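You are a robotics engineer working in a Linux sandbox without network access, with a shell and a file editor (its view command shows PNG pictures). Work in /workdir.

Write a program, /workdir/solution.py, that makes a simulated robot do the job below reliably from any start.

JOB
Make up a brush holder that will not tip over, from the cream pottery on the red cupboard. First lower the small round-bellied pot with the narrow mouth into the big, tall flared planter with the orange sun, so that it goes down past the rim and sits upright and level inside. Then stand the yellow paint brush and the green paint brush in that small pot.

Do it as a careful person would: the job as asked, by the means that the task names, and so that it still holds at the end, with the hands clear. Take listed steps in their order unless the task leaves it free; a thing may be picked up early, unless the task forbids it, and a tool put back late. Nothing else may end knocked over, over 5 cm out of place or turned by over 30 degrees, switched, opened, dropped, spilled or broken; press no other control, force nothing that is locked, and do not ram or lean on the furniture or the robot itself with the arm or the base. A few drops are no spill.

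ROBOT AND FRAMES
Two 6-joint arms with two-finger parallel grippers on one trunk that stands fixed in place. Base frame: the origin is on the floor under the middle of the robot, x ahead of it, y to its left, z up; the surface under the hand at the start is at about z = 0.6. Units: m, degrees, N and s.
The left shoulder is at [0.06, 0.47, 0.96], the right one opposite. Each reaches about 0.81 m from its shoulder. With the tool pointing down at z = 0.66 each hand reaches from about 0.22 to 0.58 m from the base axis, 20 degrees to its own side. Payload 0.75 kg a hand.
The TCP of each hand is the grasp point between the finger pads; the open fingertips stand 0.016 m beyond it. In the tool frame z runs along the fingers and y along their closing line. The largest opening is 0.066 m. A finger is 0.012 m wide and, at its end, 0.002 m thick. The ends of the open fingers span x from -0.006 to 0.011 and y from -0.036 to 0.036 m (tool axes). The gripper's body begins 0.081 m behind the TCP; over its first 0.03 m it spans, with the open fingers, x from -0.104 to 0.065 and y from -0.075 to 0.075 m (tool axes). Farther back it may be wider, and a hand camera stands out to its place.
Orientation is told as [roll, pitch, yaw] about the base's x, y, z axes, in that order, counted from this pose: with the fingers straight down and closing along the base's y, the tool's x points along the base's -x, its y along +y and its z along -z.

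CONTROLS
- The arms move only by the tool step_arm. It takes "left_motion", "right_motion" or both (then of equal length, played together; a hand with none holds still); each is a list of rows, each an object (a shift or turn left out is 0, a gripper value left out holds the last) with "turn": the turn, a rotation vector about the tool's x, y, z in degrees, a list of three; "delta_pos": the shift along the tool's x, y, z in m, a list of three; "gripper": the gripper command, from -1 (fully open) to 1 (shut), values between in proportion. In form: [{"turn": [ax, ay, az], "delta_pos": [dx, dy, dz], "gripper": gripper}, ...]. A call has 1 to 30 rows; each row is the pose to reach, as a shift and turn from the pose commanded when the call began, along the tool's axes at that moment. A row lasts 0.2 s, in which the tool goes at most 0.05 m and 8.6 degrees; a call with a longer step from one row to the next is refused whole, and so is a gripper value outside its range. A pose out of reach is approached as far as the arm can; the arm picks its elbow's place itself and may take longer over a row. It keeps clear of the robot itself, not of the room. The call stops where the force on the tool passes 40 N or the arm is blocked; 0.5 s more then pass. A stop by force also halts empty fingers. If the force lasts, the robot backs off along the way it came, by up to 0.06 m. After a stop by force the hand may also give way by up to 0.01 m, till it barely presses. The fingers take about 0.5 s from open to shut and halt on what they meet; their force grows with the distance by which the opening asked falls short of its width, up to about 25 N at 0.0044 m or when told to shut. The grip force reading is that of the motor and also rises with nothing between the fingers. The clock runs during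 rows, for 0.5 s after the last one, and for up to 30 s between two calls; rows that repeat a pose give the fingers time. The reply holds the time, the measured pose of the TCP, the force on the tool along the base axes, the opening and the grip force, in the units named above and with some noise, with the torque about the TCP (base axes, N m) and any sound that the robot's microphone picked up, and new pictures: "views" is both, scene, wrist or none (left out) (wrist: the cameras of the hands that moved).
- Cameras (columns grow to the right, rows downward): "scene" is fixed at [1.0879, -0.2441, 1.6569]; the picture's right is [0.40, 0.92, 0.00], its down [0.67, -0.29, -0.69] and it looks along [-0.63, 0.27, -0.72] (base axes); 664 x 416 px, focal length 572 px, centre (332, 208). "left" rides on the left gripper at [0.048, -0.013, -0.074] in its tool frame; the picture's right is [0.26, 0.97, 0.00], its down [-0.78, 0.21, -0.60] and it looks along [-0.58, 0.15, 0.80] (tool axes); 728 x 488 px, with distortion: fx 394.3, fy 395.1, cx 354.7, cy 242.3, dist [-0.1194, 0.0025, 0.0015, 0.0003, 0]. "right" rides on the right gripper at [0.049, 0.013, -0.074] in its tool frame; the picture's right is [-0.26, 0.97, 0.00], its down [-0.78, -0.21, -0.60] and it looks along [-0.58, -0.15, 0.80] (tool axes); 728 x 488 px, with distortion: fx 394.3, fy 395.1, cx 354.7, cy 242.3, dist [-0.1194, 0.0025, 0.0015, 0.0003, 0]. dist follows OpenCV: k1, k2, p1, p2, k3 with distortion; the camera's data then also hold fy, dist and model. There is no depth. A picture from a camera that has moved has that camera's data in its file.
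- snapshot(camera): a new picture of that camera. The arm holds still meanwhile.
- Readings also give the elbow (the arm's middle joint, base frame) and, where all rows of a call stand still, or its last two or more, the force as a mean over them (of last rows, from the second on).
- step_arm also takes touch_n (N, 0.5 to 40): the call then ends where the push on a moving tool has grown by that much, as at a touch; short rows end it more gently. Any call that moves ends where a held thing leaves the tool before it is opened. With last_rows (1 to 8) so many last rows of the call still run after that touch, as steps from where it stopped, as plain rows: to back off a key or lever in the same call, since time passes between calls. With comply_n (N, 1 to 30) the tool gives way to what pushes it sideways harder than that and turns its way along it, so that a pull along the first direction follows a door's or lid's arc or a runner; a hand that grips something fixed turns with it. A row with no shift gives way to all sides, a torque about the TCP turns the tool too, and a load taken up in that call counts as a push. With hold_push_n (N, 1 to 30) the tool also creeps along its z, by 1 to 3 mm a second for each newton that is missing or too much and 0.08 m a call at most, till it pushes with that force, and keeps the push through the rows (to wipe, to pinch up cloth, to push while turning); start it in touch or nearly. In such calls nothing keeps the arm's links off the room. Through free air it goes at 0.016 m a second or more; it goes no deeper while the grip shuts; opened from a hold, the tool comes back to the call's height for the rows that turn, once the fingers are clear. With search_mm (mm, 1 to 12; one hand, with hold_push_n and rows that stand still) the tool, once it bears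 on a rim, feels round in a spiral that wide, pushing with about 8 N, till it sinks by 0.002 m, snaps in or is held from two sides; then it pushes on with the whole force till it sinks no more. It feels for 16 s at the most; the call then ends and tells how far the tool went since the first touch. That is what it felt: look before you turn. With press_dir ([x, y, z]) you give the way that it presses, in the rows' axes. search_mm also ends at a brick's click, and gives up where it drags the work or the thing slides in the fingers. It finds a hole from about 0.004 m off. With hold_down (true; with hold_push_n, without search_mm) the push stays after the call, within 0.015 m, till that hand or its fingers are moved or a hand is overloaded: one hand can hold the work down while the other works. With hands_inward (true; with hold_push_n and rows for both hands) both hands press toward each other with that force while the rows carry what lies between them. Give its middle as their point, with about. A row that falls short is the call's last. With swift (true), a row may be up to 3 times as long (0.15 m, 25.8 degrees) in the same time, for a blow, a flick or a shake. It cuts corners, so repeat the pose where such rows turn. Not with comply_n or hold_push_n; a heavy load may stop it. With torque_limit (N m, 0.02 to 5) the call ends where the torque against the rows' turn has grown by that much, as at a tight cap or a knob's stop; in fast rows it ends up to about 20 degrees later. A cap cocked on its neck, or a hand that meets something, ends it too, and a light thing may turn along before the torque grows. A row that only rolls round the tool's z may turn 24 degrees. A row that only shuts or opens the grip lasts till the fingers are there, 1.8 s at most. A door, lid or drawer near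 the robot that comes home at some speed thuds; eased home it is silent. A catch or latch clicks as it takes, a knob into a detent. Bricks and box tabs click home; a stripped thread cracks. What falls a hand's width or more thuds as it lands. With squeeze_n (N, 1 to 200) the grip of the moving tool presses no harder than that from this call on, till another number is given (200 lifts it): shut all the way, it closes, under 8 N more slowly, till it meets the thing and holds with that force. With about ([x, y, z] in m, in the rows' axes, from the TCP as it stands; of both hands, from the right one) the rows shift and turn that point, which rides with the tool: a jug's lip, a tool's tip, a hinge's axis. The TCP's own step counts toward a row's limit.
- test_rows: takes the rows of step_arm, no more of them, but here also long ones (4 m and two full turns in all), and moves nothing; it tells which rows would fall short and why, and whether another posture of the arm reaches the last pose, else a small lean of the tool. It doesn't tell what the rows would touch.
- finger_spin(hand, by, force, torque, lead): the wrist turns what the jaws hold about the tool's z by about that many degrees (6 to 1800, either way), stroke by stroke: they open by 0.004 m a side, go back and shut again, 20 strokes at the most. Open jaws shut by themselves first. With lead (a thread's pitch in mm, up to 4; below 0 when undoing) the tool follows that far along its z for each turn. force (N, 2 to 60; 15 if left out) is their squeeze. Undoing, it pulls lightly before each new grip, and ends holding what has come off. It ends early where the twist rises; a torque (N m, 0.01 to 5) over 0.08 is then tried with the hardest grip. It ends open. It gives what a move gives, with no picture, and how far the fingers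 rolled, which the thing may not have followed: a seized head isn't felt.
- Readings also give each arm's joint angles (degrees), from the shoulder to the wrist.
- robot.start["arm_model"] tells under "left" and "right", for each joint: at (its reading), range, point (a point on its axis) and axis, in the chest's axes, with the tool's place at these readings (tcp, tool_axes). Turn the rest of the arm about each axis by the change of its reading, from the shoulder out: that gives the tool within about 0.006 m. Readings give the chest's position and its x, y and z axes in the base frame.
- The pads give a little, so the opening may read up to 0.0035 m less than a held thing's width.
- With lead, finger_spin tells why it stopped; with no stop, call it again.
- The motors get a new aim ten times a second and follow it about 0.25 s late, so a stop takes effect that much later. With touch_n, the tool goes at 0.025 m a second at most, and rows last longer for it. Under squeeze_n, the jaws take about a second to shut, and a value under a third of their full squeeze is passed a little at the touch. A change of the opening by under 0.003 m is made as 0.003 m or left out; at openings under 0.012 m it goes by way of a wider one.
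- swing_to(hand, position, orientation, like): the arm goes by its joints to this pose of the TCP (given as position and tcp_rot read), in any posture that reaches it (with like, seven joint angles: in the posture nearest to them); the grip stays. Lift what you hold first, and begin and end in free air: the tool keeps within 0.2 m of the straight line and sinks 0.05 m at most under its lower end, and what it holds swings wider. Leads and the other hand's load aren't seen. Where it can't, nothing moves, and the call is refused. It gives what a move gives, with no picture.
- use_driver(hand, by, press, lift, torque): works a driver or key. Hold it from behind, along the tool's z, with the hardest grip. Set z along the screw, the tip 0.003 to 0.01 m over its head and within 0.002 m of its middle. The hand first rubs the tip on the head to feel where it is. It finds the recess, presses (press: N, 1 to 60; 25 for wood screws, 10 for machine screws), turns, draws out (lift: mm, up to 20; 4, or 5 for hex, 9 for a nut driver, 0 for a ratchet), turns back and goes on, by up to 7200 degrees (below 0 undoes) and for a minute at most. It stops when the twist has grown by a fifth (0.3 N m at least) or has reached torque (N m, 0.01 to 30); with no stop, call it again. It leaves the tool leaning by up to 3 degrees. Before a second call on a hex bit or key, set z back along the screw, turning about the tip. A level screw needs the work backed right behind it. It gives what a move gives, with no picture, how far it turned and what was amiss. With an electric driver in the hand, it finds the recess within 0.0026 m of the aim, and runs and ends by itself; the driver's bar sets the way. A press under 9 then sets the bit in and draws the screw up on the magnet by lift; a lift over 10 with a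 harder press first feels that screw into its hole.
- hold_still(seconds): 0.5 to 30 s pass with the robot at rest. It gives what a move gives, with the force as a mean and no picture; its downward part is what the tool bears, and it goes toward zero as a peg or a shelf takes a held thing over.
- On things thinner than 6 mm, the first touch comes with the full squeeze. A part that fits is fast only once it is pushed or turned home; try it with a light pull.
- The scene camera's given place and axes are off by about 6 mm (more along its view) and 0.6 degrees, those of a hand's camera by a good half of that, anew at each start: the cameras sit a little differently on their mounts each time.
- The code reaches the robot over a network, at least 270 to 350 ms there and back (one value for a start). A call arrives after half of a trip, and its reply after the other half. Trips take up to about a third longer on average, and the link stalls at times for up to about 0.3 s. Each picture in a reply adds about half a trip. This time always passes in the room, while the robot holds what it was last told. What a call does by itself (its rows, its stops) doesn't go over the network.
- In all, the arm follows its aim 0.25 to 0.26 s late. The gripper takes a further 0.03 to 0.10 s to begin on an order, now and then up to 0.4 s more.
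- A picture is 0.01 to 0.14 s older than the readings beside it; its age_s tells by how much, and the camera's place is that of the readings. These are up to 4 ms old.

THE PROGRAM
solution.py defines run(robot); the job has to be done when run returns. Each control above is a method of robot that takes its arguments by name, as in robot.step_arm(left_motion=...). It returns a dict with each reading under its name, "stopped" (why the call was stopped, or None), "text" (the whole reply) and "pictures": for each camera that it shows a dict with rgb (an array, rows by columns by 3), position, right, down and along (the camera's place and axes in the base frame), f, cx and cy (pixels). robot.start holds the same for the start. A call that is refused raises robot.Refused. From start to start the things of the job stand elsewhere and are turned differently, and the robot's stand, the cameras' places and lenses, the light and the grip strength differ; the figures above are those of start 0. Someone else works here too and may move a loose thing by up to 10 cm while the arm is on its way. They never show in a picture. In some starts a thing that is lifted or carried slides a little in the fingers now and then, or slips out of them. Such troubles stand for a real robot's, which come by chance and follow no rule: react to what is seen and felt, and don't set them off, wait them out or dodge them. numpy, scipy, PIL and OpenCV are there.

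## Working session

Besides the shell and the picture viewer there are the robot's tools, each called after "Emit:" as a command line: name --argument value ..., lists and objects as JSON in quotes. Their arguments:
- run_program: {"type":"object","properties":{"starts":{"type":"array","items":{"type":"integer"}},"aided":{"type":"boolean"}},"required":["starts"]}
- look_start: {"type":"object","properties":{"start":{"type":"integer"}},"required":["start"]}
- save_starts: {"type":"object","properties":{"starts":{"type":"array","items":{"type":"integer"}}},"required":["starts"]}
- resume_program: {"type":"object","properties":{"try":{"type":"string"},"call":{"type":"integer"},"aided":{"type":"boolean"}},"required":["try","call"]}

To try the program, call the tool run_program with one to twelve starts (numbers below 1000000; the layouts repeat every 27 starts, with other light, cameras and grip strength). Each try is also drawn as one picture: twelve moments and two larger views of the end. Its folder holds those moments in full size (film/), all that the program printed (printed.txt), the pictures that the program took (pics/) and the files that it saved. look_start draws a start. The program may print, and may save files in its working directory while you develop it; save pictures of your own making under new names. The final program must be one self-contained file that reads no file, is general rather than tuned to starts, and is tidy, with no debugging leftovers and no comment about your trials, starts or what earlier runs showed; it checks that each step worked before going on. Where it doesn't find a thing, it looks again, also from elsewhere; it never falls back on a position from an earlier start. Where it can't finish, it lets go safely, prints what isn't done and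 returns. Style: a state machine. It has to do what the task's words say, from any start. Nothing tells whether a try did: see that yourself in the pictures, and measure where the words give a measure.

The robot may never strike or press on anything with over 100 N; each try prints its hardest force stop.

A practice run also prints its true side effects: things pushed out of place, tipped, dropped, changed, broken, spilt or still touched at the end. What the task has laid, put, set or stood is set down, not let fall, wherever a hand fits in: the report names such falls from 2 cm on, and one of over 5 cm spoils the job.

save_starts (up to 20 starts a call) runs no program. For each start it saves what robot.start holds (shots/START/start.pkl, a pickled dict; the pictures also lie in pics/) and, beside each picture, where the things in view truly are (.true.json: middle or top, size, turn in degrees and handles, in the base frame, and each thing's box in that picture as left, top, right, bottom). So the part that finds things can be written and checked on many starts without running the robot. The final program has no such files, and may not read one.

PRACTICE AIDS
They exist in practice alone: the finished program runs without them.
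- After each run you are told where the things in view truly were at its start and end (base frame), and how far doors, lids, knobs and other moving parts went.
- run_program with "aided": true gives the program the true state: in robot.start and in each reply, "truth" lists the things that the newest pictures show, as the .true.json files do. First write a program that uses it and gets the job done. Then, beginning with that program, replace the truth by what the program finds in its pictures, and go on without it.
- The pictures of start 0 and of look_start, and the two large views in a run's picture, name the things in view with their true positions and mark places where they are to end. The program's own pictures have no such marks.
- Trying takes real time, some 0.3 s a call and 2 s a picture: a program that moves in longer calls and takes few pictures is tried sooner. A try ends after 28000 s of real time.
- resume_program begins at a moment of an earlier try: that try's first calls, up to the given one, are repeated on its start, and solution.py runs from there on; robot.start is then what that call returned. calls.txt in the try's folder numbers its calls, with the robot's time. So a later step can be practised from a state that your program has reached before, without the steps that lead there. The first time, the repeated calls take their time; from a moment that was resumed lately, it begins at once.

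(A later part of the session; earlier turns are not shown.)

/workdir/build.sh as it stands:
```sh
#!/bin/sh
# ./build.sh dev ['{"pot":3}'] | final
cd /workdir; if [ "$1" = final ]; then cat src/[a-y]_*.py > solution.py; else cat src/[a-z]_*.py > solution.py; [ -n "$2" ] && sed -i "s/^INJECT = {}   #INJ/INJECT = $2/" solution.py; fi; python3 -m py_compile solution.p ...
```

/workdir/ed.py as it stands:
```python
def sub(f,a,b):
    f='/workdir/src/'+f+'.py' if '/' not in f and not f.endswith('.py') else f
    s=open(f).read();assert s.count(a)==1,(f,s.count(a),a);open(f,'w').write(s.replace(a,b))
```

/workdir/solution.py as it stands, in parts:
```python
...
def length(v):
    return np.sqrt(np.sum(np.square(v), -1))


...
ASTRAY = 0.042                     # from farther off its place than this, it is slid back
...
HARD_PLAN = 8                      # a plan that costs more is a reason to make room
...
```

Emit:
run_program --starts '[737,764,791,818,845,749]' --aided true

```text
start 737: the program ran to its end; ended at 363 s after 150 calls; force stops 0; side effects: none; picture: runs/065_start737/film.png
truly, at the start (base frame, m): sun pinch pot middle [0.473, -0.11, 0.641], turned -175.0 degrees; sun planter top [0.556, 0.073, 0.607], turned 175.0 degrees; paint brush middle [0.259, -0.198, 0.604], turned 93.0 degrees; paint brush middle [0.59, -0.205, 0.604], turned -60.0 degrees; envelope pack middle [0.678, 0.072, 1.024], turned -90.0 degrees; terracotta cup middle [0.675, -0.458, 1.054], turned -98.0 degrees; card pack middle [0.712, -0.344, 1.059], turned -90.0 degrees; card holder middle [0.711, -0.344, 1.072], turned -90.0 degrees; candle holder middle [0.715, -0.225, 1.039], turned -90.0 degrees; sun bowl middle [0.429, -0.256, 0.636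], turned -110.0 degrees; doodled cup middle [0.37, -0.41, 0.635], turned -98.0 degrees; saucer middle [0.715, -0.11, 1.03], turned -98.0 degrees; cream bud vase middle [0.715, -0.11, 1.078], turned -98.0 degrees; voucher stand middle [0.761, 0.077, 1.105], turned -90.0 degrees; sun planter middle [0.556, 0.073, 0.657], turned 175.0 degrees; striped mug middle [0.71, 0.24, 1.051], turned -90.0 degrees
truly, at the end (base frame, m): sun pinch pot middle [0.557, 0.069, 0.648], turned -55.0 degrees; sun planter top [0.556, 0.073, 0.607], turned 175.0 degrees; paint brush middle [0.558, 0.04, 0.69], turned -85.0 degrees; sun cup top [0.557, 0.069, 0.614], turned -55.0 degrees; paint brush middle [0.569, 0.096, 0.691], turned 79.0 degrees; terracotta cup middle [0.675, -0.458, 1.054], turned -98.0 degrees
truly, parts that move: red cupboard right door turns from 0 (shut) to 110 (open) degrees: 0 at the start, 0 to 0 on the way, 0 at the end
Setback: the left arm stopped in row 1 (left hand): the held thing left the tool; the commanded pose is now the measured one
Done: the pot sits in the planter and both brushes stand in it

start 764: the program ran to its end; ended at 360 s after 143 calls; force stops 0; side effects: none; picture: runs/065_start764/film.png
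truly, at the start (base frame, m): sun pinch pot middle [0.473, -0.11, 0.641], turned -175.0 degrees; sun planter top [0.556, 0.073, 0.607], turned 175.0 degrees; paint brush middle [0.259, -0.198, 0.604], turned 93.0 degrees; paint brush middle [0.59, -0.205, 0.604], turned -60.0 degrees; terracotta cup middle [0.675, -0.458, 1.054], turned -98.0 degrees; card pack middle [0.712, -0.343, 1.059], turned -90.0 degrees; candle holder middle [0.715, -0.225, 1.039], turned -90.0 degrees; card holder middle [0.711, -0.343, 1.072], turned -90.0 degrees; sun bowl middle [0.429, -0.256, 0.636], turned -110.0 degrees; envelope pack middle [0.678, 0.072, 1.024], turned -90.0 degrees; doodled cup middle [0.37, -0.41, 0.635], turned -98.0 degrees; candle middle [0.715, -0.225, 1.135], turned -90.0 degrees; saucer middle [0.715, -0.109, 1.03], turned -98.0 degrees; cream bud vase middle [0.715, -0.109, 1.078], turned -98.0 degrees; key bunch middle [0.345, 0.186, 0.61], turned -70.0 degrees; sun planter middle [0.556, 0.073, 0.657], turned 175.0 degrees
truly, at the end (base frame, m): sun pinch pot middle [0.558, 0.07, 0.648], turned -102.0 degrees; sun planter top [0.556, 0.073, 0.607], turned 175.0 degrees; paint brush middle [0.555, 0.041, 0.689], turned -98.0 degrees; sun cup top [0.558, 0.07, 0.614], turned -102.0 degrees; paint brush middle [0.529, 0.058, 0.702], turned -136.0 degrees; terracotta cup middle [0.675, -0.458, 1.054], turned -98.0 degrees
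Done: the pot sits in the planter and both brushes stand in it

start 791: the program ran to its end; ended at 318 s after 127 calls; force stops 0; side effects: none; picture: runs/065_start791/film.png
truly, at the start (base frame, m): sun pinch pot middle [0.473, -0.11, 0.641], turned -175.0 degrees; sun planter top [0.556, 0.073, 0.607], turned 175.0 degrees; paint brush middle [0.259, -0.198, 0.604], turned 93.0 degrees; paint brush middle [0.59, -0.205, 0.604], turned -60.0 degrees; terracotta cup middle [0.675, -0.458, 1.054], turned -98.0 degrees; card pack middle [0.712, -0.343, 1.059], turned -90.0 degrees; card holder middle [0.711, -0.343, 1.072], turned -90.0 degrees; candle holder middle [0.715, -0.225, 1.039], turned -90.0 degrees; candle middle [0.715, -0.225, 1.135], turned -90.0 degrees; saucer middle [0.715, -0.109, 1.03], turned -98.0 degrees; envelope pack middle [0.678, 0.072, 1.024], turned -90.0 degrees; cream bud vase middle [0.715, -0.109, 1.078], turned -98.0 degrees; sun bowl middle [0.429, -0.256, 0.636], turned -110.0 degrees; doodled cup middle [0.37, -0.41, 0.635], turned -98.0 degrees; striped mug middle [0.71, 0.24, 1.051], turned -90.0 degrees; voucher stand middle [0.761, 0.077, 1.105], turned -90.0 degrees
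truly, at the end (base frame, m): sun pinch pot middle [0.559, 0.072, 0.648], turned -84.0 degrees; sun planter top [0.556, 0.073, 0.607], turned 175.0 degrees; paint brush middle [0.564, 0.043, 0.689], turned -73.0 degrees; sun cup top [0.559, 0.072, 0.614], turned -84.0 degrees; paint brush middle [0.538, 0.094, 0.692], turned 153.0 degrees
truly, parts that move: red cupboard right door turns from 0 (shut) to 110 (open) degrees: 0 at the start, 0 to 0 on the way, 0 at the end
Done: the pot sits in the planter and both brushes stand in it

start 818: the program ran to its end; ended at 324 s after 128 calls; force stops 0; side effects: none; picture: runs/065_start818/film.png
truly, at the start (base frame, m): sun pinch pot middle [0.473, -0.11, 0.641], turned -175.0 degrees; sun planter top [0.556, 0.073, 0.607], turned 175.0 degrees; paint brush middle [0.259, -0.198, 0.604], turned 93.0 degrees; paint brush middle [0.59, -0.205, 0.604], turned -60.0 degrees; envelope pack middle [0.678, 0.072, 1.024], turned -90.0 degrees; sun planter middle [0.556, 0.073, 0.657], turned 175.0 degrees; candle holder middle [0.715, -0.225, 1.039], turned -90.0 degrees; sun bowl middle [0.429, -0.256, 0.636], turned -110.0 degrees; saucer middle [0.715, -0.109, 1.03], turned -98.0 degrees; doodled cup middle [0.37, -0.41, 0.635], turned -98.0 degrees; cream bud vase middle [0.715, -0.109, 1.078], turned -98.0 degrees; key bunch middle [0.345, 0.186, 0.61], turned -70.0 degrees; voucher stand middle [0.761, 0.077, 1.105], turned -90.0 degrees; rota sheet middle [0.333, 0.187, 0.601], its own corners [[0.299, 0.315, 0.601], [0.202, 0.188, 0.6], [0.368, 0.06, 0.605], [0.465, 0.187, 0.6]], 100% lying open; striped mug middle [0.71, 0.24, 1.051], turned -90.0 degrees
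truly, at the end (base frame, m): sun pinch pot middle [0.554, 0.07, 0.648], turned -62.0 degrees; sun planter top [0.556, 0.073, 0.607], turned 175.0 degrees; paint brush middle [0.551, 0.041, 0.689], turned -97.0 degrees; sun cup top [0.554, 0.07, 0.614], turned -62.0 degrees; paint brush middle [0.562, 0.101, 0.692], turned 57.0 degrees; terracotta cup middle [0.675, -0.458, 1.054], turned -98.0 degrees
Done: the pot sits in the planter and both brushes stand in it

start 845: the program ran to its end; ended at 405 s after 160 calls; force stops 0; side effects: none; picture: runs/065_start845/film.png
truly, at the start (base frame, m): sun pinch pot middle [0.473, -0.11, 0.641], turned -175.0 degrees; sun planter top [0.556, 0.073, 0.607], turned 175.0 degrees; paint brush middle [0.259, -0.198, 0.604], turned 93.0 degrees; sun cup top [0.473, -0.11, 0.607], turned -175.0 degrees; paint brush middle [0.59, -0.205, 0.604], turned -60.0 degrees; candle holder middle [0.715, -0.225, 1.039], turned -90.0 degrees; envelope pack middle [0.678, 0.072, 1.024], turned -90.0 degrees; saucer middle [0.715, -0.109, 1.03], turned -98.0 degrees; sun planter middle [0.556, 0.073, 0.657], turned 175.0 degrees; sun bowl middle [0.429, -0.256, 0.636], turned -110.0 degrees; cream bud vase middle [0.715, -0.109, 1.078], turned -98.0 degrees; key bunch middle [0.345, 0.186, 0.61], turned -70.0 degrees; doodled cup middle [0.37, -0.41, 0.635], turned -98.0 degrees; rota sheet middle [0.333, 0.187, 0.601], its own corners [[0.299, 0.315, 0.601], [0.202, 0.188, 0.6], [0.368, 0.06, 0.605], [0.465, 0.187, 0.6]], 100% lying open
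truly, at the end (base frame, m): sun pinch pot middle [0.534, 0.078, 0.648], turned -33.0 degrees; sun planter top [0.533, 0.079, 0.607], turned 168.0 degrees; paint brush middle [0.532, 0.049, 0.689], turned -90.0 degrees; sun cup top [0.534, 0.078, 0.614], turned -33.0 degrees; paint brush middle [0.515, 0.101, 0.693], turned 151.0 degrees; terracotta cup middle [0.675, -0.458, 1.054], turned -98.0 degrees
Setback: the right arm stopped in row 4 (right hand): the held thing left the tool; the commanded pose is now the measured one
Done: the pot sits in the planter and both brushes stand in it

start 749: the program ran to its end; ended at 408 s after 175 calls; force stops 0; side effects: none; picture: runs/065_start749/film.png
truly, at the start (base frame, m): sun pinch pot middle [0.401, -0.208, 0.641], turned 88.0 degrees; sun planter top [0.523, 0.015, 0.607], turned -53.0 degrees; paint brush middle [0.237, -0.134, 0.604], turned -81.0 degrees; sun cup top [0.401, -0.208, 0.607], turned 88.0 degrees; paint brush middle [0.56, -0.316, 0.604], turned 78.0 degrees; key bunch middle [0.345, 0.086, 0.61], turned -70.0 degrees; rota sheet middle [0.333, 0.087, 0.601], its own corners [[0.299, 0.215, 0.601], [0.202, 0.088, 0.6], [0.368, -0.04, 0.605], [0.465, 0.087, 0.6]], 100% lying open; sun planter middle [0.523, 0.015, 0.657], turned -53.0 degrees; candle holder middle [0.715, -0.325, 1.039], turned -90.0 degrees; card pack middle [0.712, -0.443, 1.059], turned -90.0 degrees; card holder middle [0.711, -0.443, 1.072], turned -90.0 degrees; terracotta cup middle [0.675, -0.558, 1.054], turned -98.0 degrees; sun bowl middle [0.429, -0.356, 0.636], turned -110.0 degrees; candle middle [0.715, -0.325, 1.135], turned -90.0 degrees; saucer middle [0.715, -0.209,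 1.03], turned -98.0 degrees; cream bud vase middle [0.715, -0.209, 1.078], turned -98.0 degrees
truly, at the end (base frame, m): sun pinch pot middle [0.509, 0.028, 0.648], turned 157.0 degrees; sun planter top [0.506, 0.03, 0.607], turned -48.0 degrees; paint brush middle [0.483, 0.042, 0.689], turned 150.0 degrees; sun cup top [0.509, 0.028, 0.614], turned 157.0 degrees; paint brush middle [0.532, 0.01, 0.693], turned -58.0 degrees
Setback: the right arm stopped in row 6 (right hand): the held thing left the tool; the commanded pose is now the measured one
Setback: the right arm stopped in row 7 (right hand): the held thing left the tool; the commanded pose is now the measured one
Done: the pot sits in the planter and both brushes stand in it
```

```bash
cd /workdir; for s in 737 764 791 818 845 749; do echo == $s; awk '/^lift green/&&!d{d=1;p=6} p>0{print;p--}' runs/065_start$s/trace.txt | sed -E 's/ +/ /g' | cut -c1-150; done; for s in 737 845 749; do grep -B3 SETBACK runs/065_start$s/trace.txt | grep -v TRUE | cut -c1-100; done
```

```text
== 737
lift green t=226 w 65.9 7.4
 c91 r legs1 err [-3.9 -0.8 -6.2] 0.6deg q [ 20 68 -22 0 19 85] F [ 17.9 6.9 -14.8] w7.4 
 c92 r legs1 err [ 0.6 -0.1 0.2] 0.6deg q [ 20 59 -13 0 27 84] F [ 16.2 5.1 -12.9] w7.4 
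 v54 s pot@[561,66,606]t3 pla[558,72,600] yel@[560,39,691]t31y-89 gre*[564,-217,648]t91y-61 pot39/48 pla36/66 yel11/12 gre18/18
 v55 r pot@[561,66,606]t3 pla[558,72,600] yel@[560,39,691]t31y-89 gre*[564,-217,648]t91y-61 gre3/4
 TRUE br[558,40,689]t92y-85 br[559,-217,646]t18y-61 pla[556,73,656]t0y175 pot[557,69,648]t0y-55
== 764
lift green t=262 w 65.5 7.2
 c103 r legs1 err [ 0.2 0.2 -1.2] 0.2deg q [ 21 68 -22 -2 19 86] F [ 17.2 6.6 -14.7] w7.2 
 c104 r legs1 err [-1. 0.5 -0. ] 0.3deg q [ 21 58 -12 0 25 84] F [ 15. 6. -13.] w7.2 
 v62 s pot@[560,75,606]t2 pla[559,77,600] yel@[558,44,689]t33y-95 gre*[560,-211,648]t92y-60 pot28/31 pla13/40 yel3/5 gre0/18
 v63 r pot@[560,75,606]t2 pla[559,77,600] yel@[558,44,689]t33y-95 gre*[563,-212,646]t90y-62 gre5/5
 TRUE br[555,41,689]t94y-92 br[556,-216,647]t20y-61 pla[556,73,656]t0y175 pot[558,70,648]t0y-102
== 791
lift green t=223 w 66.0 7.1
 c88 r legs1 err [2.5 0.5 3. ] 0.5deg q [ 21 67 -22 -3 19 87] F [ 19.3 8.1 -13.8] w7.1 
 c89 r legs1 err [ 2.1 -0.7 1.5] 0.5deg q [ 20 58 -12 -2 26 86] F [ 14.9 5. -11.7] w7.1 
 v50 s pot@[563,72,606]t3 pla[560,77,600] yel@[569,48,686]t37y-73 gre*[564,-213,648]t90y-60 pot6/48 pla5/42 yel0/5 gre5/18
 v51 r pot@[563,72,606]t3 pla[560,77,600] yel@[569,48,686]t37y-73 gre*[566,-214,646]t88y-62 gre5/5
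 TRUE br[557,-218,648]t20y-61 br[565,43,689]t93y-74 pla[556,73,656]t0y175 pot[559,72,648]t0y-84
== 818
lift green t=228 w 66.0 7.5
 c91 r legs1 err [-3.5 -0.3 -3.4] 0.8deg q [ 21 68 -22 -2 20 86] F [ 19.6 7.1 -14.1] w7.5 
 c92 r legs1 err [0.2 0.9 1.7] 0.3deg q [ 21 59 -13 -1 27 85] F [ 16.3 5.8 -12.4] w7.5 
 v50 s pot@[556,71,607]t2 pla[557,72,600] yel@[553,39,690]t35y-95 gre*[560,-216,648]t92y-60 pot46/48 pla60/73 yel12/12 gre18/18
 v51 r pot@[556,71,607]t2 pla[557,72,600] yel@[553,39,690]t35y-95 gre*[560,-217,647]t91y-60 gre4/5
 TRUE br[551,41,689]t91y-97 br[555,-216,649]t19y-60 pla[556,73,656]t0y175 pot[554,70,648]t0y-62
== 845
lift green t=303 w 66.1 8.6
 c121 r legs1 err [-0.5 1.7 0.7] 0.4deg q [ 19 68 -23 31 23 -126] F [ 19.2 5.9 -12.9] w7.4 
 c122 r legs1 err [-0. 0.8 0.6] 0.3deg q [ 19 59 -13 22 29 -117] F [ 6.5 2.9 -9. ] w7.4 
 v67 s pot@[538,80,607]t2 pla[537,79,600] yel@[536,48,690]t35y-89 gre*[564,-215,646]t91y-61 pot46/48 pla63/72 yel12/12 gre18/18
 v68 r pot@[538,80,607]t2 pla[537,79,600] yel@[536,48,690]t35y-89 gre*[564,-215,646]t91y-61 pla7/66 gre4/4
 TRUE br[532,49,689]t89y-90 br[557,-217,645]t20y-60 pla[533,79,656]t0y168 pot[534,78,648]t0y-33
== 749
lift green t=291 w 65.9 7.2
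 c126 r legs1 err [-6.6 -1.3 -4.3] 0.8deg q [ 24 62 -22 -10 45 140] F [7. 3.3 2.5] w0.0 
SETBACK the right arm stopped in row 7 (right hand): the held thing left the tool; the commanded pose is now the measured one
recover green t=295 w 65.9 0.0
 c128 r legs1 err [-2.5 -2.5 -2.8] 0.8deg q [ 24 54 -18 -10 50 139] F [ 18.1 8.8 -11.8] w33.8 
 v71 s pot@[502,30,605]t3 pla[500,27,600] yel@[478,39,686]t36y151 gre[547,-315,604]t90y79 pot46/48 pla53/61 yel16/18 gre14/18
lift green t=276 w 6.7 17.9
    c113 l legs1 err [-1.   3.8 -7.4] 1.1deg q [-62  60 -15 -12  34  36] F [  9.  -16.7 -13. ] w0.0 
SETBACK the left arm stopped in row 1 (left hand): the held thing left the tool; the commanded pose 
    c76 r legs1 err [-0.4  1.   1.1] 0.2deg q [ 59  63 -10  -4  65 148] F [ -7.8 -13.2   7.9] w11.9 
lift yellow t=198 w 66.1 7.2
    c79 r legs1 err [-0.6  0.3 -1. ] 0.2deg q [ 59  57  -6  -4  67 148] F [  7.5  11.4 -12. ] w7.2 
SETBACK the right arm stopped in row 4 (right hand): the held thing left the tool; the commanded pos
lift pot t=84 w 65.9 5.4
    c35 r legs1 err [-1.2 -0.2 -1.2] 0.4deg q [ 33  42   9  29  46 147] F [6.1 3.4 2.5] w0.0 
SETBACK the right arm stopped in row 6 (right hand): the held thing left the tool; the commanded pos
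--
    c122 r legs1 err [1.2 0.2 1.3] 0.3deg q [ 24  68 -27 -12  44 141] F [-19.1  -9.3  10. ] w11.9 
lift green t=291 w 65.9 7.2
    c126 r legs1 err [-6.6 -1.3 -4.3] 0.8deg q [ 24  62 -22 -10  45 140] F [7.  3.3 2.5] w0.0 
SETBACK the right arm stopped in row 7 (right hand): the held thing left the tool; the commanded pos
```

```bash
cd /workdir; python3 - <<'E'
from ed import sub
sub('i_job','''        hard = self.plan is None or self.plan.cost > HARD_PLAN
        if hard if length(self.slid) < ASTRAY else thing is not self.pot:
''','''        hard, astray = self.plan is None or self.plan.cost > HARD_PLAN, length(self.slid) > ASTRAY
        if (hard and not astray) or (astray and thing is not self.pot):
''')
E
./build.sh final; awk 'length>120{print FILENAME": "FNR}' solution.py; grep -n -i -E 'debug|dbg|inject|truth|trial|start [0-9]|open\(|pickle|json|TODO' solution.py; python3 -m pyflakes solution.py 2>&1 | head; sed -n 1,40p solution.py; grep -n '#' solution.py | grep -v -- '-----' | cut -c1-150 | sed -E 's/^([0-9]+):.*#/\1 #/'
```

```text
2568 solution.py
python3.13: No module named pyflakes
"""Builds a brush holder: the small pot goes into the planter, then both brushes into the pot.

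The cameras are tied to the arms by a Kalman filter that matches outlines of the known shapes.
A sampling planner picks hand, grip and path, and a state machine runs the job.
"""
from collections import namedtuple
from contextlib import suppress

import cv2
import numpy as np
from scipy.sparse.csgraph import dijkstra
from scipy.spatial.transform import Rotation

# ---------------------------------------------------------------- geometry and kinematics

HANDS = ("left", "right")
UP = np.array([0.0, 0.0, 1.0])
DOWN_POSE = np.diag([-1.0, 1.0, -1.0])
DEG = np.pi / 180

SHOULDER = {"left": np.array([0.06, 0.47, 0.96]), "right": np.array([0.06, -0.47, 0.96])}
UPPER, UPPER_BEND, FORE, HAND = 0.30585, 11.227 * DEG, 0.30, 0.1998
FLANGE = np.array([[0.0, 0, 1], [0, 1, 0], [-1, 0, 0]])
FULL_OPEN = 0.066


def other_hand(hand):
    return HANDS[hand == "left"]


def nearest_hands(point):
    return sorted(HANDS, key=lambda hand: length(SHOULDER[hand] - point))


def unit(v):
    v = np.asarray(v, float)
    return v / (length(v)[..., None] + 1e-12)


def length(v):
184 # the camera's pose as estimated with this picture
185 # for each thing, how many of its points matched and how many were in view
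250 # height of the cupboard's top
252 # the shelf begins above the top's back edge
253 # from the back edge to the wall
255 # thickness of the pottery
256 # where the fingertips hold a brush, in the tool frame
257 # height of the pot's middle, however it lies
260 # A feature is a set of points on a thing, each with the direction in which the picture is searched.
261 # `bend` tells how they move with the thing's shape terms. `respond` scores positions shifted by so
262 # many pixels, and `rough` does the same in a blurred picture, in units of the blur.
272 # the hand that holds it
273 # the vessel that it stands in or leans on
531 # part of a tool's error that changes with the posture
541 # the top's back edge: its normal and its distance
542 # how well a picture showed it, that picture, and two sight lines to it
543 # whether something may have fallen since it was last looked at
544 # where the planter stood when it was last lost from sight
562 # poses for the estimate, or for a batch of states X
636 # changes of the world
700 # what a picture can show
742 # the filter's update
760 # it may run behind a finger
852 # from behind, the shelf hides the edge
995 # a wedged pot does not reach the floor
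1274 # about how far the hand goes for a radian of each joint
1276 # height of flat things, such as keys, that may lie on the top
1490 # how the pot's wall leans in at the rim
1492 # level distance from the shoulder at which the top is hard to reach
1494 # how far the planter may be slid to make room
1495 # from farther off its place than this, it is slid back
1497 # `relay` is where the thing is to rest on the top if it cannot go straight to its goal.
1538 # a slanted finger would ride on the rim
1612 # a pot that has sagged in the fingers may touch down a little askew
1626 # the first brush had better lean away from where the hands come from
1815 # fingers that lean over the pot press it down and drag the planter along
1880 # a grip force below this is not the fingers' full strength
1893 # the way that each joint last went
1894 # further lag when going up and going down
2029 # openings at which the fingers hold a wall or a handle
2030 # a pot that stands on its base is seen to lean less than this
2031 # a plan that costs more is a reason to make room
2050 # pictures that tied each hand to the room
2054 # how far the planter has been slid
2068 # what is known
2073 # brushes hide it
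2117 # looking and going places
2218 # states
2359 # the lower fingertip lands first
2361 # and is to touch it first
```

```bash
cd /workdir; python3 - <<'E'
import ast,re
s=open('solution.py').read();t=ast.parse(s)
names=set()
for n in ast.walk(t):
    if isinstance(n,(ast.FunctionDef,ast.ClassDef)): names.add(n.name)
for n in t.body:
    if isinstance(n,ast.Assign):
        for x in ast.walk(n.targets[0]):
            if isinstance(x,ast.Name): names.add(x.id)
print([n for n in names if len(re.findall(r'\b'+n+r'\b',s))<2 and not n.startswith('__')])
E
cp solution.py old/final_v12.py; rm -rf old/src_v12; cp -r src old/src_v12
```

```text
[]
```

Emit:
run_program --starts '[676,677,678,679,680,681,682,684,685,686,688,689]'

```text
start 676: the program ran to its end; ended at 280 s after 123 calls; force stops 0; side effects: none; picture: runs/066_start676/film.png
truly, at the start (base frame, m): sun pinch pot middle [0.395, 0.147, 0.641], turned -165.0 degrees; sun planter top [0.348, 0.327, 0.607], turned -126.0 degrees; paint brush middle [0.285, 0.026, 0.604], turned -24.0 degrees; sun cup top [0.395, 0.147, 0.607], turned -165.0 degrees; paint brush middle [0.484, 0.205, 0.604], turned 131.0 degrees; envelope pack middle [0.464, 0.424, 1.024], turned -45.0 degrees; striped mug middle [0.368, 0.566, 1.051], turned -45.0 degrees; voucher stand middle [0.519, 0.487, 1.105], turned -45.0 degrees; saucer middle [0.618, 0.322, 1.03], turned -53.0 degrees; sun planter middle [0.348, 0.327, 0.657], turned -126.0 degrees; sun bowl middle [0.52, 0.017, 0.636], turned -65.0 degrees; key bunch middle [0.147, 0.269, 0.61], turned -25.0 degrees; doodled cup middle [0.587, -0.134, 0.635], turned -53.0 degrees; rota sheet middle [0.139, 0.262, 0.601], its own corners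 [[0.024, 0.328, 0.601], [0.045, 0.169, 0.6], [0.253, 0.197, 0.605], [0.232, 0.355, 0.6]], 100% lying open
truly, at the end (base frame, m): sun pinch pot middle [0.35, 0.326, 0.648], turned -51.0 degrees; sun planter top [0.348, 0.327, 0.607], turned -126.0 degrees; paint brush middle [0.379, 0.334, 0.69], turned 20.0 degrees; sun cup top [0.35, 0.326, 0.614], turned -51.0 degrees; paint brush middle [0.319, 0.322, 0.693], turned 164.0 degrees; envelope pack middle [0.464, 0.424, 1.024], turned -45.0 degrees; striped mug middle [0.368, 0.566, 1.051], turned -45.0 degrees; voucher stand middle [0.519, 0.487, 1.105], turned -45.0 degrees; saucer middle [0.618, 0.322, 1.03], turned -53.0 degrees; sun planter middle [0.348, 0.327, 0.656], turned -126.0 degrees; candle middle [0.7, 0.241, 1.135], turned -45.0 degrees; candle holder middle [0.7, 0.241, 1.039], turned -45.0 degrees
truly, parts that move: red cupboard right door turns from 0 (shut) to 110 (open) degrees: 0 at the start, 0 to 0 on the way, 0 at the end
Setback: the left arm stopped in row 6 (left hand): the held thing left the tool; the commanded pose is now the measured one
Done: the pot sits in the planter and both brushes stand in it

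start 677: the program ran to its end; ended at 232 s after 99 calls; force stops 0; side effects: none; picture: runs/066_start677/film.png
truly, at the start (base frame, m): sun pinch pot middle [0.413, 0.121, 0.641], turned -53.0 degrees; sun planter top [0.33, 0.241, 0.607], turned -53.0 degrees; paint brush middle [0.378, -0.08, 0.604], turned 164.0 degrees; sun cup top [0.413, 0.121, 0.607], turned -53.0 degrees; paint brush middle [0.508, 0.267, 0.604], turned -72.0 degrees; envelope pack middle [0.464, 0.424, 1.024], turned -45.0 degrees; striped mug middle [0.368, 0.566, 1.051], turned -45.0 degrees; voucher stand middle [0.519, 0.487, 1.105], turned -45.0 degrees; sun planter middle [0.33, 0.241, 0.657], turned -53.0 degrees; saucer middle [0.618, 0.322, 1.03], turned -53.0 degrees; cream bud vase middle [0.618, 0.322, 1.078], turned -53.0 degrees; key bunch middle [0.147, 0.269, 0.61], turned -25.0 degrees; sun bowl middle [0.52, 0.017, 0.636], turned -65.0 degrees; rota sheet middle [0.139, 0.262, 0.601], its own corners [[0.024, 0.328, 0.601], [0.045, 0.169, 0.6], [0.253, 0.197, 0.605], [0.232, 0.355, 0.6]], 100% lying open; glazed vase middle [0.254, 0.679, 1.086], turned 88.0 degrees; candle holder middle [0.7, 0.241, 1.039], turned -45.0 degrees
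truly, at the end (base frame, m): sun pinch pot middle [0.336, 0.239, 0.648], turned 20.0 degrees; sun planter top [0.33, 0.241, 0.607], turned -53.0 degrees; paint brush middle [0.365, 0.234, 0.69], turned 2.0 degrees; sun cup top [0.336, 0.239, 0.614], turned 20.0 degrees; paint brush middle [0.317, 0.262, 0.69], turned 142.0 degrees; envelope pack middle [0.464, 0.424, 1.024], turned -45.0 degrees; striped mug middle [0.368, 0.566, 1.051], turned -45.0 degrees; voucher stand middle [0.519, 0.487, 1.105], turned -45.0 degrees; glazed vase middle [0.254, 0.679, 1.086], turned 88.0 degrees; cream bud vase middle [0.618, 0.322, 1.078], turned -53.0 degrees; saucer middle [0.618, 0.322, 1.03], turned -53.0 degrees; candle middle [0.7, 0.241, 1.135], turned -45.0 degrees; candle holder middle [0.7, 0.241, 1.039], turned -45.0 degrees
truly, parts that move: red cupboard right door turns from 0 (shut) to 110 (open) degrees: 0 at the start, 0 to 0 on the way, 0 at the end
Done: the pot sits in the planter and both brushes stand in it

start 678: the program ran to its end; ended at 286 s after 120 calls; force stops 0; side effects: none; picture: runs/066_start678/film.png
truly, at the start (base frame, m): sun pinch pot middle [0.409, -0.231, 0.641], turned -104.0 degrees; sun planter top [0.464, -0.052, 0.607], turned -67.0 degrees; paint brush middle [0.237, -0.264, 0.604], turned -96.0 degrees; paint brush middle [0.518, -0.356, 0.604], turned 90.0 degrees; key bunch middle [0.295, 0.036, 0.61], turned -70.0 degrees; rota sheet middle [0.283, 0.037, 0.601], its own corners [[0.249, 0.165, 0.601], [0.152, 0.038, 0.6], [0.318, -0.09, 0.605], [0.415, 0.037, 0.6]], 100% lying open; sun planter middle [0.464, -0.052, 0.657], turned -67.0 degrees; terracotta cup middle [0.625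, -0.608, 1.054], turned -98.0 degrees; candle holder middle [0.665, -0.375, 1.039], turned -90.0 degrees; envelope pack middle [0.628, -0.078, 1.024], turned -90.0 degrees; sun bowl middle [0.379, -0.406, 0.636], turned -110.0 degrees; saucer middle [0.665, -0.259, 1.03], turned -98.0 degrees; cream bud vase middle [0.665, -0.259, 1.078], turned -98.0 degrees; doodled cup middle [0.32, -0.56, 0.635], turned -98.0 degrees; striped mug middle [0.66, 0.09, 1.051], turned -90.0 degrees
truly, at the end (base frame, m): sun pinch pot middle [0.465, -0.051, 0.648], turned -152.0 degrees; sun planter top [0.464, -0.052, 0.607], turned -67.0 degrees; paint brush middle [0.435, -0.05, 0.689], turned 176.0 degrees; sun cup top [0.465, -0.051, 0.614], turned -152.0 degrees; paint brush middle [0.489, -0.071, 0.693], turned -61.0 degrees; candle middle [0.665, -0.375, 1.135], turned -90.0 degrees; candle holder middle [0.665, -0.375, 1.039], turned -90.0 degrees; cream bud vase middle [0.665, -0.259, 1.078], turned -98.0 degrees; saucer middle [0.665, -0.259, 1.03], turned -98.0 degrees; glazed vase middle [0.66, 0.25, 1.086], turned 43.0 degrees; card pack middle [0.662, -0.493, 1.059], turned -90.0 degrees; card holder middle [0.661, -0.493, 1.072], turned -90.0 degrees; terracotta cup middle [0.625, -0.608, 1.054], turned -98.0 degrees
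Setback: the pot does not go down to its place
Setback: the yellow brush is not between the fingers
Done: the pot sits in the planter and both brushes stand in it

start 679: the program ran to its end; ended at 350 s after 139 calls; force stops 0; side effects: none; picture: runs/066_start679/film.png
truly, at the start (base frame, m): sun pinch pot middle [0.449, 0.086, 0.641], turned -53.0 degrees; sun planter top [0.365, 0.205, 0.607], turned -53.0 degrees; paint brush middle [0.378, -0.076, 0.604], turned 153.0 degrees; sun cup top [0.449, 0.086, 0.607], turned -53.0 degrees; paint brush middle [0.483, 0.268, 0.604], turned 140.0 degrees; envelope pack middle [0.499, 0.389, 1.024], turned -45.0 degrees; voucher stand middle [0.554, 0.451, 1.105], turned -45.0 degrees; striped mug middle [0.403, 0.53, 1.051], turned -45.0 degrees; saucer middle [0.654, 0.287, 1.03], turned -53.0 degrees; cream bud vase middle [0.654, 0.287, 1.078], turned -53.0 degrees; sun planter middle [0.365, 0.205, 0.657], turned -53.0 degrees; candle holder middle [0.735, 0.205, 1.039], turned -45.0 degrees; sun bowl middle [0.555, -0.019, 0.636], turned -65.0 degrees; key bunch middle [0.183, 0.234, 0.61], turned -25.0 degrees; rota sheet middle [0.174, 0.227, 0.601], its own corners [[0.059, 0.292, 0.601], [0.08, 0.134, 0.6], [0.288, 0.161, 0.605], [0.267, 0.32, 0.6]], 100% lying open
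truly, at the end (base frame, m): sun pinch pot middle [0.366, 0.202, 0.648], turned -156.0 degrees; sun planter top [0.365, 0.205, 0.607], turned -53.0 degrees; paint brush middle [0.339, 0.19, 0.689], turned -155.0 degrees; sun cup top [0.366, 0.202, 0.614], turned -156.0 degrees; paint brush middle [0.363, 0.169, 0.698], turned -116.0 degrees; striped mug middle [0.403, 0.53, 1.051], turned -45.0 degrees; envelope pack middle [0.499, 0.389, 1.024], turned -45.0 degrees; voucher stand middle [0.554, 0.451, 1.105], turned -45.0 degrees; cream bud vase middle [0.654, 0.287, 1.078], turned -53.0 degrees; saucer middle [0.654, 0.287, 1.03], turned -53.0 degrees
truly, parts that move: red cupboard right door turns from 0 (shut) to 110 (open) degrees: 0 at the start, 0 to 0 on the way, 0 at the end
Setback: the left arm stopped in row 6 (left hand): the held thing left the tool; the commanded pose is now the measured one
Done: the pot sits in the planter and both brushes stand in it

start 680: the program ran to its end; ended at 208 s after 81 calls; force stops 0; side effects: none; picture: runs/066_start680/film.png
truly, at the start (base frame, m): sun pinch pot middle [0.351, -0.194, 0.641], turned -168.0 degrees; sun planter top [0.465, 0.008, 0.607], turned -170.0 degrees; paint brush middle [0.265, -0.209, 0.604], turned -98.0 degrees; sun cup top [0.351, -0.194, 0.607], turned -168.0 degrees; paint brush middle [0.503, -0.306, 0.604], turned 99.0 degrees; terracotta cup middle [0.625, -0.558, 1.054], turned -98.0 degrees; card pack middle [0.662, -0.444, 1.059], turned -90.0 degrees; card holder middle [0.661, -0.444, 1.072], turned -90.0 degrees; envelope pack middle [0.628, -0.028, 1.024], turned -90.0 degrees; candle holder middle [0.665, -0.325, 1.039],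 turned -90.0 degrees; candle middle [0.665, -0.325, 1.135], turned -90.0 degrees; striped mug middle [0.66, 0.14, 1.051], turned -90.0 degrees; saucer middle [0.665, -0.21, 1.03], turned -98.0 degrees; cream bud vase middle [0.665, -0.21, 1.078], turned -98.0 degrees; sun bowl middle [0.379, -0.356, 0.636], turned -110.0 degrees; pink bud vase middle [0.69, -0.633, 1.096], turned -98.0 degrees
truly, at the end (base frame, m): sun pinch pot middle [0.47, 0.014, 0.648], turned 11.0 degrees; sun planter top [0.466, 0.009, 0.607], turned -169.0 degrees; paint brush middle [0.443, 0.024, 0.689], turned 159.0 degrees; sun cup top [0.47, 0.014, 0.614], turned 11.0 degrees; paint brush middle [0.443, -0.005, 0.697], turned -170.0 degrees; glazed vase middle [0.66, 0.3, 1.086], turned 43.0 degrees; candle middle [0.665, -0.325, 1.135], turned -90.0 degrees; candle holder middle [0.665, -0.325, 1.039], turned -90.0 degrees; card pack middle [0.662, -0.444, 1.059], turned -90.0 degrees; card holder middle [0.661, -0.444, 1.072], turned -90.0 degrees; terracotta cup middle [0.625, -0.558, 1.054], turned -98.0 degrees; cream bud vase middle [0.665, -0.21, 1.078], turned -98.0 degrees; saucer middle [0.665, -0.21, 1.03], turned -98.0 degrees; striped mug middle [0.66, 0.14, 1.051], turned -90.0 degrees
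Done: the pot sits in the planter and both brushes stand in it

start 681: the program ran to its end; ended at 306 s after 134 calls; force stops 0; side effects: none; picture: runs/066_start681/film.png
truly, at the start (base frame, m): sun pinch pot middle [0.484, 0.05, 0.641], turned -53.0 degrees; sun planter top [0.409, 0.307, 0.607], turned 151.0 degrees; paint brush middle [0.382, -0.058, 0.604], turned -36.0 degrees; paint brush middle [0.547, 0.142, 0.604], turned -46.0 degrees; envelope pack middle [0.534, 0.354, 1.024], turned -45.0 degrees; striped mug middle [0.438, 0.495, 1.051], turned -45.0 degrees; voucher stand middle [0.589, 0.416, 1.105], turned -45.0 degrees; saucer middle [0.689, 0.252, 1.03], turned -53.0 degrees; sun planter middle [0.409, 0.307, 0.657], turned 151.0 degrees; cream bud vase middle [0.689, 0.252, 1.078], turned -53.0 degrees; glazed vase middle [0.325, 0.608, 1.086], turned 88.0 degrees; key bunch middle [0.218, 0.198, 0.61], turned -25.0 degrees; rota sheet middle [0.209, 0.192, 0.601], its own corners [[0.095, 0.257, 0.601], [0.116, 0.099, 0.6], [0.324, 0.126, 0.605], [0.303, 0.285, 0.6]], 100% lying open; sun bowl middle [0.591, -0.054, 0.636], turned -65.0 degrees; candle holder middle [0.771, 0.17, 1.039], turned -45.0 degrees
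truly, at the end (base frame, m): sun pinch pot middle [0.409, 0.307, 0.648], turned 140.0 degrees; sun planter top [0.409, 0.307, 0.607], turned 151.0 degrees; paint brush middle [0.385, 0.324, 0.689], turned 147.0 degrees; sun cup top [0.409, 0.307, 0.614], turned 140.0 degrees; paint brush middle [0.434, 0.291, 0.693], turned -14.0 degrees; striped mug middle [0.438, 0.495, 1.051], turned -45.0 degrees; glazed vase middle [0.325, 0.608, 1.086], turned 88.0 degrees; envelope pack middle [0.534, 0.354, 1.024], turned -45.0 degrees; voucher stand middle [0.589, 0.416, 1.105], turned -45.0 degrees; cream bud vase middle [0.689, 0.252, 1.078], turned -53.0 degrees; saucer middle [0.689, 0.252, 1.03], turned -53.0 degrees
truly, parts that move: red cupboard right door turns from 0 (shut) to 110 (open) degrees: 0 at the start, 0 to 0 on the way, 0 at the end
Setback: the pot does not go down to its place
Done: the pot sits in the planter and both brushes stand in it

start 682: the program ran to its end; ended at 368 s after 150 calls; force stops 0; side effects: none; picture: runs/066_start682/film.png
truly, at the start (base frame, m): sun pinch pot middle [0.378, -0.057, 0.641], turned -98.0 degrees; sun planter top [0.505, 0.166, 0.607], turned -55.0 degrees; paint brush middle [0.261, -0.123, 0.604], turned -94.0 degrees; sun cup top [0.378, -0.057, 0.607], turned -98.0 degrees; paint brush middle [0.513, -0.164, 0.604], turned -109.0 degrees; envelope pack middle [0.628, 0.122, 1.024], turned -90.0 degrees; sun bowl middle [0.379, -0.206, 0.636], turned -110.0 degrees; sun planter middle [0.505, 0.166, 0.657], turned -55.0 degrees; saucer middle [0.665, -0.06, 1.03], turned -98.0 degrees; voucher stand middle [0.711, 0.127, 1.105], turned -90.0 degrees; doodled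 cup middle [0.32, -0.36, 0.635], turned -98.0 degrees; cream bud vase middle [0.665, -0.06, 1.078], turned -98.0 degrees; key bunch middle [0.295, 0.236, 0.61], turned -70.0 degrees; rota sheet middle [0.283, 0.237, 0.601], its own corners [[0.249, 0.365, 0.601], [0.152, 0.238, 0.6], [0.318, 0.11, 0.605], [0.415, 0.237, 0.6]], 100% lying open
truly, at the end (base frame, m): sun pinch pot middle [0.506, 0.166, 0.648], turned -81.0 degrees; sun planter top [0.505, 0.166, 0.607], turned -55.0 degrees; paint brush middle [0.526, 0.144, 0.69], turned -44.0 degrees; sun cup top [0.506, 0.166, 0.614], turned -81.0 degrees; paint brush middle [0.475, 0.167, 0.694], turned -159.0 degrees; terracotta cup middle [0.625, -0.408, 1.054], turned -98.0 degrees; card pack middle [0.662, -0.294, 1.059], turned -90.0 degrees; card holder middle [0.661, -0.294, 1.072], turned -90.0 degrees; candle middle [0.665, -0.175, 1.135], turned -90.0 degrees; candle holder middle [0.665, -0.175, 1.039], turned -90.0 degrees
Done: the pot sits in the planter and both brushes stand in it

start 684: the program ran to its end; ended at 215 s after 81 calls; force stops 0; side effects: none; picture: runs/066_start684/film.png
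truly, at the start (base frame, m): sun pinch pot middle [0.378, -0.307, 0.641], turned -98.0 degrees; paint brush middle [0.239, -0.219, 0.604], turned 47.0 degrees; sun cup top [0.378, -0.307, 0.607], turned -98.0 degrees; paint brush middle [0.514, -0.396, 0.604], turned -100.0 degrees; key bunch middle [0.295, -0.014, 0.61], turned -70.0 degrees; rota sheet middle [0.283, -0.013, 0.601], its own corners [[0.249, 0.115, 0.601], [0.152, -0.012, 0.6], [0.318, -0.14, 0.605], [0.415, -0.013, 0.6]], 100% lying open; sun planter middle [0.486, -0.104, 0.657], turned 104.0 degrees; candle holder middle [0.665, -0.425, 1.039], turned -90.0 degrees; card pack middle [0.662, -0.543, 1.059], turned -90.0 degrees; card holder middle [0.661, -0.543, 1.072], turned -90.0 degrees; terracotta cup middle [0.625, -0.658, 1.054], turned -98.0 degrees; envelope pack middle [0.628, -0.128, 1.024], turned -90.0 degrees; sun bowl middle [0.379, -0.456, 0.636], turned -110.0 degrees; saucer middle [0.665, -0.309, 1.03], turned -98.0 degrees; cream bud vase middle [0.665, -0.309, 1.078], turned -98.0 degrees; striped mug middle [0.66, 0.04, 1.051], turned -90.0 degrees
truly, at the end (base frame, m): sun pinch pot middle [0.491, -0.102, 0.648], turned -178.0 degrees; paint brush middle [0.502, -0.074, 0.689], turned 58.0 degrees; paint brush middle [0.521, -0.098, 0.694], turned 32.0 degrees; sun bowl middle [0.379, -0.456, 0.636], turned -110.0 degrees; saucer middle [0.665, -0.309, 1.03], turned -98.0 degrees; cream bud vase middle [0.665, -0.309, 1.078], turned -98.0 degrees; candle holder middle [0.665, -0.425, 1.039], turned -90.0 degrees; glazed vase middle [0.66, 0.2, 1.086], turned 43.0 degrees; candle middle [0.665, -0.425, 1.135], turned -90.0 degrees; envelope pack middle [0.628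, -0.128, 1.024], turned -90.0 degrees
Done: the pot sits in the planter and both brushes stand in it

start 685: the program ran to its end; ended at 234 s after 94 calls; force stops 0; side effects: none; picture: runs/066_start685/film.png
truly, at the start (base frame, m): sun pinch pot middle [0.484, 0.05, 0.641], turned -53.0 degrees; sun planter top [0.382, 0.273, 0.607], turned 59.0 degrees; paint brush middle [0.443, -0.159, 0.604], turned 156.0 degrees; paint brush middle [0.546, 0.181, 0.604], turned -180.0 degrees; envelope pack middle [0.535, 0.354, 1.024], turned -45.0 degrees; voucher stand middle [0.59, 0.416, 1.105], turned -45.0 degrees; striped mug middle [0.439, 0.495, 1.051], turned -45.0 degrees; saucer middle [0.689, 0.251, 1.03], turned -53.0 degrees; cream bud vase middle [0.689, 0.251, 1.078], turned -53.0 degrees; sun planter middle [0.382, 0.273, 0.657], turned 59.0 degrees; candle holder middle [0.771, 0.17, 1.039], turned -45.0 degrees; glazed vase middle [0.325, 0.608, 1.086], turned 88.0 degrees; candle middle [0.771, 0.17, 1.135], turned -45.0 degrees; key bunch middle [0.218, 0.198, 0.61], turned -25.0 degrees
truly, at the end (base frame, m): sun pinch pot middle [0.386, 0.272, 0.648], turned 74.0 degrees; sun planter top [0.382, 0.273, 0.607], turned 59.0 degrees; paint brush middle [0.36, 0.286, 0.689], turned 152.0 degrees; sun cup top [0.386, 0.272, 0.614], turned 74.0 degrees; paint brush middle [0.413, 0.258, 0.692], turned -10.0 degrees; striped mug middle [0.439, 0.495, 1.051], turned -45.0 degrees; glazed vase middle [0.325, 0.608, 1.086], turned 88.0 degrees; envelope pack middle [0.535, 0.354, 1.024], turned -45.0 degrees; voucher stand middle [0.59, 0.416, 1.105], turned -45.0 degrees; glazed pinch pot middle [0.24, 0.693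, 1.051], turned -126.0 degrees; glazed beaker middle [0.163, 0.771, 1.066], turned -98.0 degrees; cream bud vase middle [0.689, 0.251, 1.078], turned -53.0 degrees; saucer middle [0.689, 0.251, 1.03], turned -53.0 degrees
truly, parts that move: red cupboard right door turns from 0 (shut) to 110 (open) degrees: 0 at the start, 0 to 0 on the way, 0 at the end
Done: the pot sits in the planter and both brushes stand in it

start 686: the program ran to its end; ended at 204 s after 81 calls; force stops 0; side effects: none; picture: runs/066_start686/film.png
truly, at the start (base frame, m): sun pinch pot middle [0.496, 0.128, 0.641], turned 135.0 degrees; sun planter top [0.337, 0.158, 0.607], turned 44.0 degrees; paint brush middle [0.432, -0.088, 0.604], turned 138.0 degrees; sun cup top [0.496, 0.128, 0.607], turned 135.0 degrees; paint brush middle [0.465, 0.272, 0.604], turned -50.0 degrees; envelope pack middle [0.499, 0.389, 1.024], turned -45.0 degrees; voucher stand middle [0.554, 0.451, 1.105], turned -45.0 degrees; saucer middle [0.654, 0.287, 1.03], turned -53.0 degrees; cream bud vase middle [0.654, 0.287, 1.078], turned -53.0 degrees; striped mug middle [0.403, 0.53, 1.051], turned -45.0 degrees; candle holder middle [0.736, 0.205, 1.039], turned -45.0 degrees; candle middle [0.736, 0.205, 1.135], turned -45.0 degrees; sun planter middle [0.337, 0.158, 0.657], turned 44.0 degrees; sun bowl middle [0.555, -0.019, 0.636], turned -65.0 degrees; card pack middle [0.817, 0.119, 1.059], turned -45.0 degrees; card holder middle [0.816, 0.119, 1.072], turned -45.0 degrees
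truly, at the end (base frame, m): sun pinch pot middle [0.339, 0.158, 0.648], turned 152.0 degrees; paint brush middle [0.312, 0.169, 0.689], turned 163.0 degrees; sun cup top [0.339, 0.158, 0.614], turned 152.0 degrees; paint brush middle [0.309, 0.159, 0.692], turned 161.0 degrees; striped mug middle [0.403, 0.53, 1.051], turned -45.0 degrees; envelope pack middle [0.499, 0.389, 1.024], turned -45.0 degrees; voucher stand middle [0.554, 0.451, 1.105], turned -45.0 degrees; cream bud vase middle [0.654, 0.287, 1.078], turned -53.0 degrees; saucer middle [0.654, 0.287, 1.03], turned -53.0 degrees
truly, parts that move: red cupboard right door turns from 0 (shut) to 110 (open) degrees: 0 at the start, 0 to 0 on the way, 0 at the end
Done: the pot sits in the planter and both brushes stand in it

start 688: the program ran to its end; ended at 224 s after 91 calls; force stops 0; side effects: none; picture: runs/066_start688/film.png
truly, at the start (base frame, m): sun pinch pot middle [0.413, 0.121, 0.641], turned -53.0 degrees; sun planter top [0.309, 0.332, 0.607], turned -132.0 degrees; paint brush middle [0.278, -0.012, 0.604], turned -40.0 degrees; paint brush middle [0.515, 0.227, 0.604], turned 150.0 degrees; envelope pack middle [0.464, 0.424, 1.024], turned -45.0 degrees; striped mug middle [0.368, 0.566, 1.051], turned -45.0 degrees; voucher stand middle [0.519, 0.487, 1.105], turned -45.0 degrees; saucer middle [0.618, 0.322, 1.03], turned -53.0 degrees; cream bud vase middle [0.618, 0.322, 1.078], turned -53.0 degrees; sun planter middle [0.309, 0.332, 0.657], turned -132.0 degrees; glazed vase middle [0.254, 0.679, 1.086], turned 88.0 degrees; sun bowl middle [0.52, 0.017, 0.636], turned -65.0 degrees; key bunch middle [0.147, 0.269, 0.61], turned -25.0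 degrees; rota sheet middle [0.139, 0.262, 0.601], its own corners [[0.024, 0.328, 0.601], [0.045, 0.169, 0.6], [0.253, 0.197, 0.605], [0.232, 0.355, 0.6]], 100% lying open; candle holder middle [0.7, 0.241, 1.039], turned -45.0 degrees; doodled cup middle [0.587, -0.134, 0.635], turned -53.0 degrees
truly, at the end (base frame, m): sun pinch pot middle [0.31, 0.331, 0.648], turned 98.0 degrees; sun planter top [0.309, 0.332, 0.607], turned -132.0 degrees; paint brush middle [0.338, 0.34, 0.689], turned 19.0 degrees; sun cup top [0.31, 0.331, 0.614], turned 98.0 degrees; paint brush middle [0.34, 0.332, 0.692], turned 19.0 degrees; envelope pack middle [0.464, 0.424, 1.024], turned -45.0 degrees; striped mug middle [0.368, 0.566, 1.051], turned -45.0 degrees; voucher stand middle [0.519, 0.487, 1.105], turned -45.0 degrees; glazed vase middle [0.254, 0.679, 1.086], turned 88.0 degrees; cream bud vase middle [0.618, 0.322, 1.078], turned -53.0 degrees; saucer middle [0.618, 0.322, 1.03], turned -53.0 degrees; glazed pinch pot middle [0.169, 0.764, 1.051], turned -126.0 degrees; sun planter middle [0.309, 0.332, 0.656], turned -132.0 degrees
truly, parts that move: red cupboard right door turns from 0 (shut) to 110 (open) degrees: 0 at the start, 0 to 0 on the way, 0 at the end
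Done: the pot sits in the planter and both brushes stand in it

start 689: the program ran to its end; ended at 334 s after 121 calls; force stops 0; side effects: none; picture: runs/066_start689/film.png
truly, at the start (base frame, m): sun pinch pot middle [0.491, 0.131, 0.641], turned 129.0 degrees; sun planter top [0.384, 0.213, 0.607], turned 44.0 degrees; paint brush middle [0.355, -0.045, 0.604], turned -76.0 degrees; paint brush middle [0.483, 0.287, 0.604], turned 120.0 degrees; envelope pack middle [0.499, 0.389, 1.024], turned -45.0 degrees; striped mug middle [0.403, 0.53, 1.051], turned -45.0 degrees; sun planter middle [0.384, 0.213, 0.657], turned 44.0 degrees; voucher stand middle [0.554, 0.451, 1.105], turned -45.0 degrees; key bunch middle [0.183, 0.234, 0.61], turned -25.0 degrees; rota sheet middle [0.174, 0.227, 0.601], its own corners [[0.059, 0.292, 0.601], [0.08, 0.134, 0.6], [0.288, 0.161, 0.605], [0.267, 0.32, 0.6]], 100% lying open; saucer middle [0.654, 0.287, 1.03], turned -53.0 degrees; cream bud vase middle [0.654, 0.287, 1.078], turned -53.0 degrees; sun bowl middle [0.555, -0.019, 0.636], turned -65.0 degrees; candle holder middle [0.735, 0.205, 1.039], turned -45.0 degrees
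truly, at the end (base frame, m): sun pinch pot middle [0.395, 0.18, 0.648], turned 152.0 degrees; sun planter top [0.392, 0.18, 0.607], turned 38.0 degrees; paint brush middle [0.373, 0.16, 0.69], turned -135.0 degrees; sun cup top [0.395, 0.18, 0.614], turned 152.0 degrees; paint brush middle [0.425, 0.172, 0.692], turned 4.0 degrees; striped mug middle [0.403, 0.53, 1.051], turned -45.0 degrees; envelope pack middle [0.499, 0.389, 1.024], turned -45.0 degrees; voucher stand middle [0.554, 0.451, 1.105], turned -45.0 degrees; cream bud vase middle [0.654, 0.287, 1.078], turned -53.0 degrees; saucer middle [0.654, 0.287, 1.03], turned -53.0 degrees
truly, parts that move: red cupboard right door turns from 0 (shut) to 110 (open) degrees: 0 at the start, 0 to 0 on the way, 0 at the end
Done: the pot sits in the planter and both brushes stand in it
```

```bash
cd /workdir; cat endw.py; python3 endw.py 066
```

```text
"""last hand picture of each run (and with -s the last scene picture too) -> t.png"""
import sys,glob
from PIL import Image, ImageDraw
args=[a for a in sys.argv[1:] if a!='-s'];ds=sorted(sum((glob.glob(f'runs/{a}*') for a in args),[]))
W,H=420,282;F=[]
for d in ds:
    F.append((d,sorted(glob.glob(d+'/pics/*_left.png')+glob.glob(d+'/pics/*_right.png'))[-1]))
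    if '-s' in sys.argv:F.append((d,sorted(glob.glob(d+'/pics/*_scene.png'))[-1]))
im=Image.new('RGB',(W*4,H*((len(F)+3)//4)))
for i,(d,f) in enumerate(F):
    a=Image.open(f).convert('RGB').point(lambda v:255*(v/255)**.75)
    if 'scene' not in f:a=a.crop((120,0,620,336))
    c=a.resize((W,H),Image.LANCZOS);ImageDraw.Draw(c).text((4,4),d.split('start')[1]+' '+f.split('/')[-1],fill='yellow');im.paste(c,((i%4)*W,(i//4)*H))
im.save('t.png')
```

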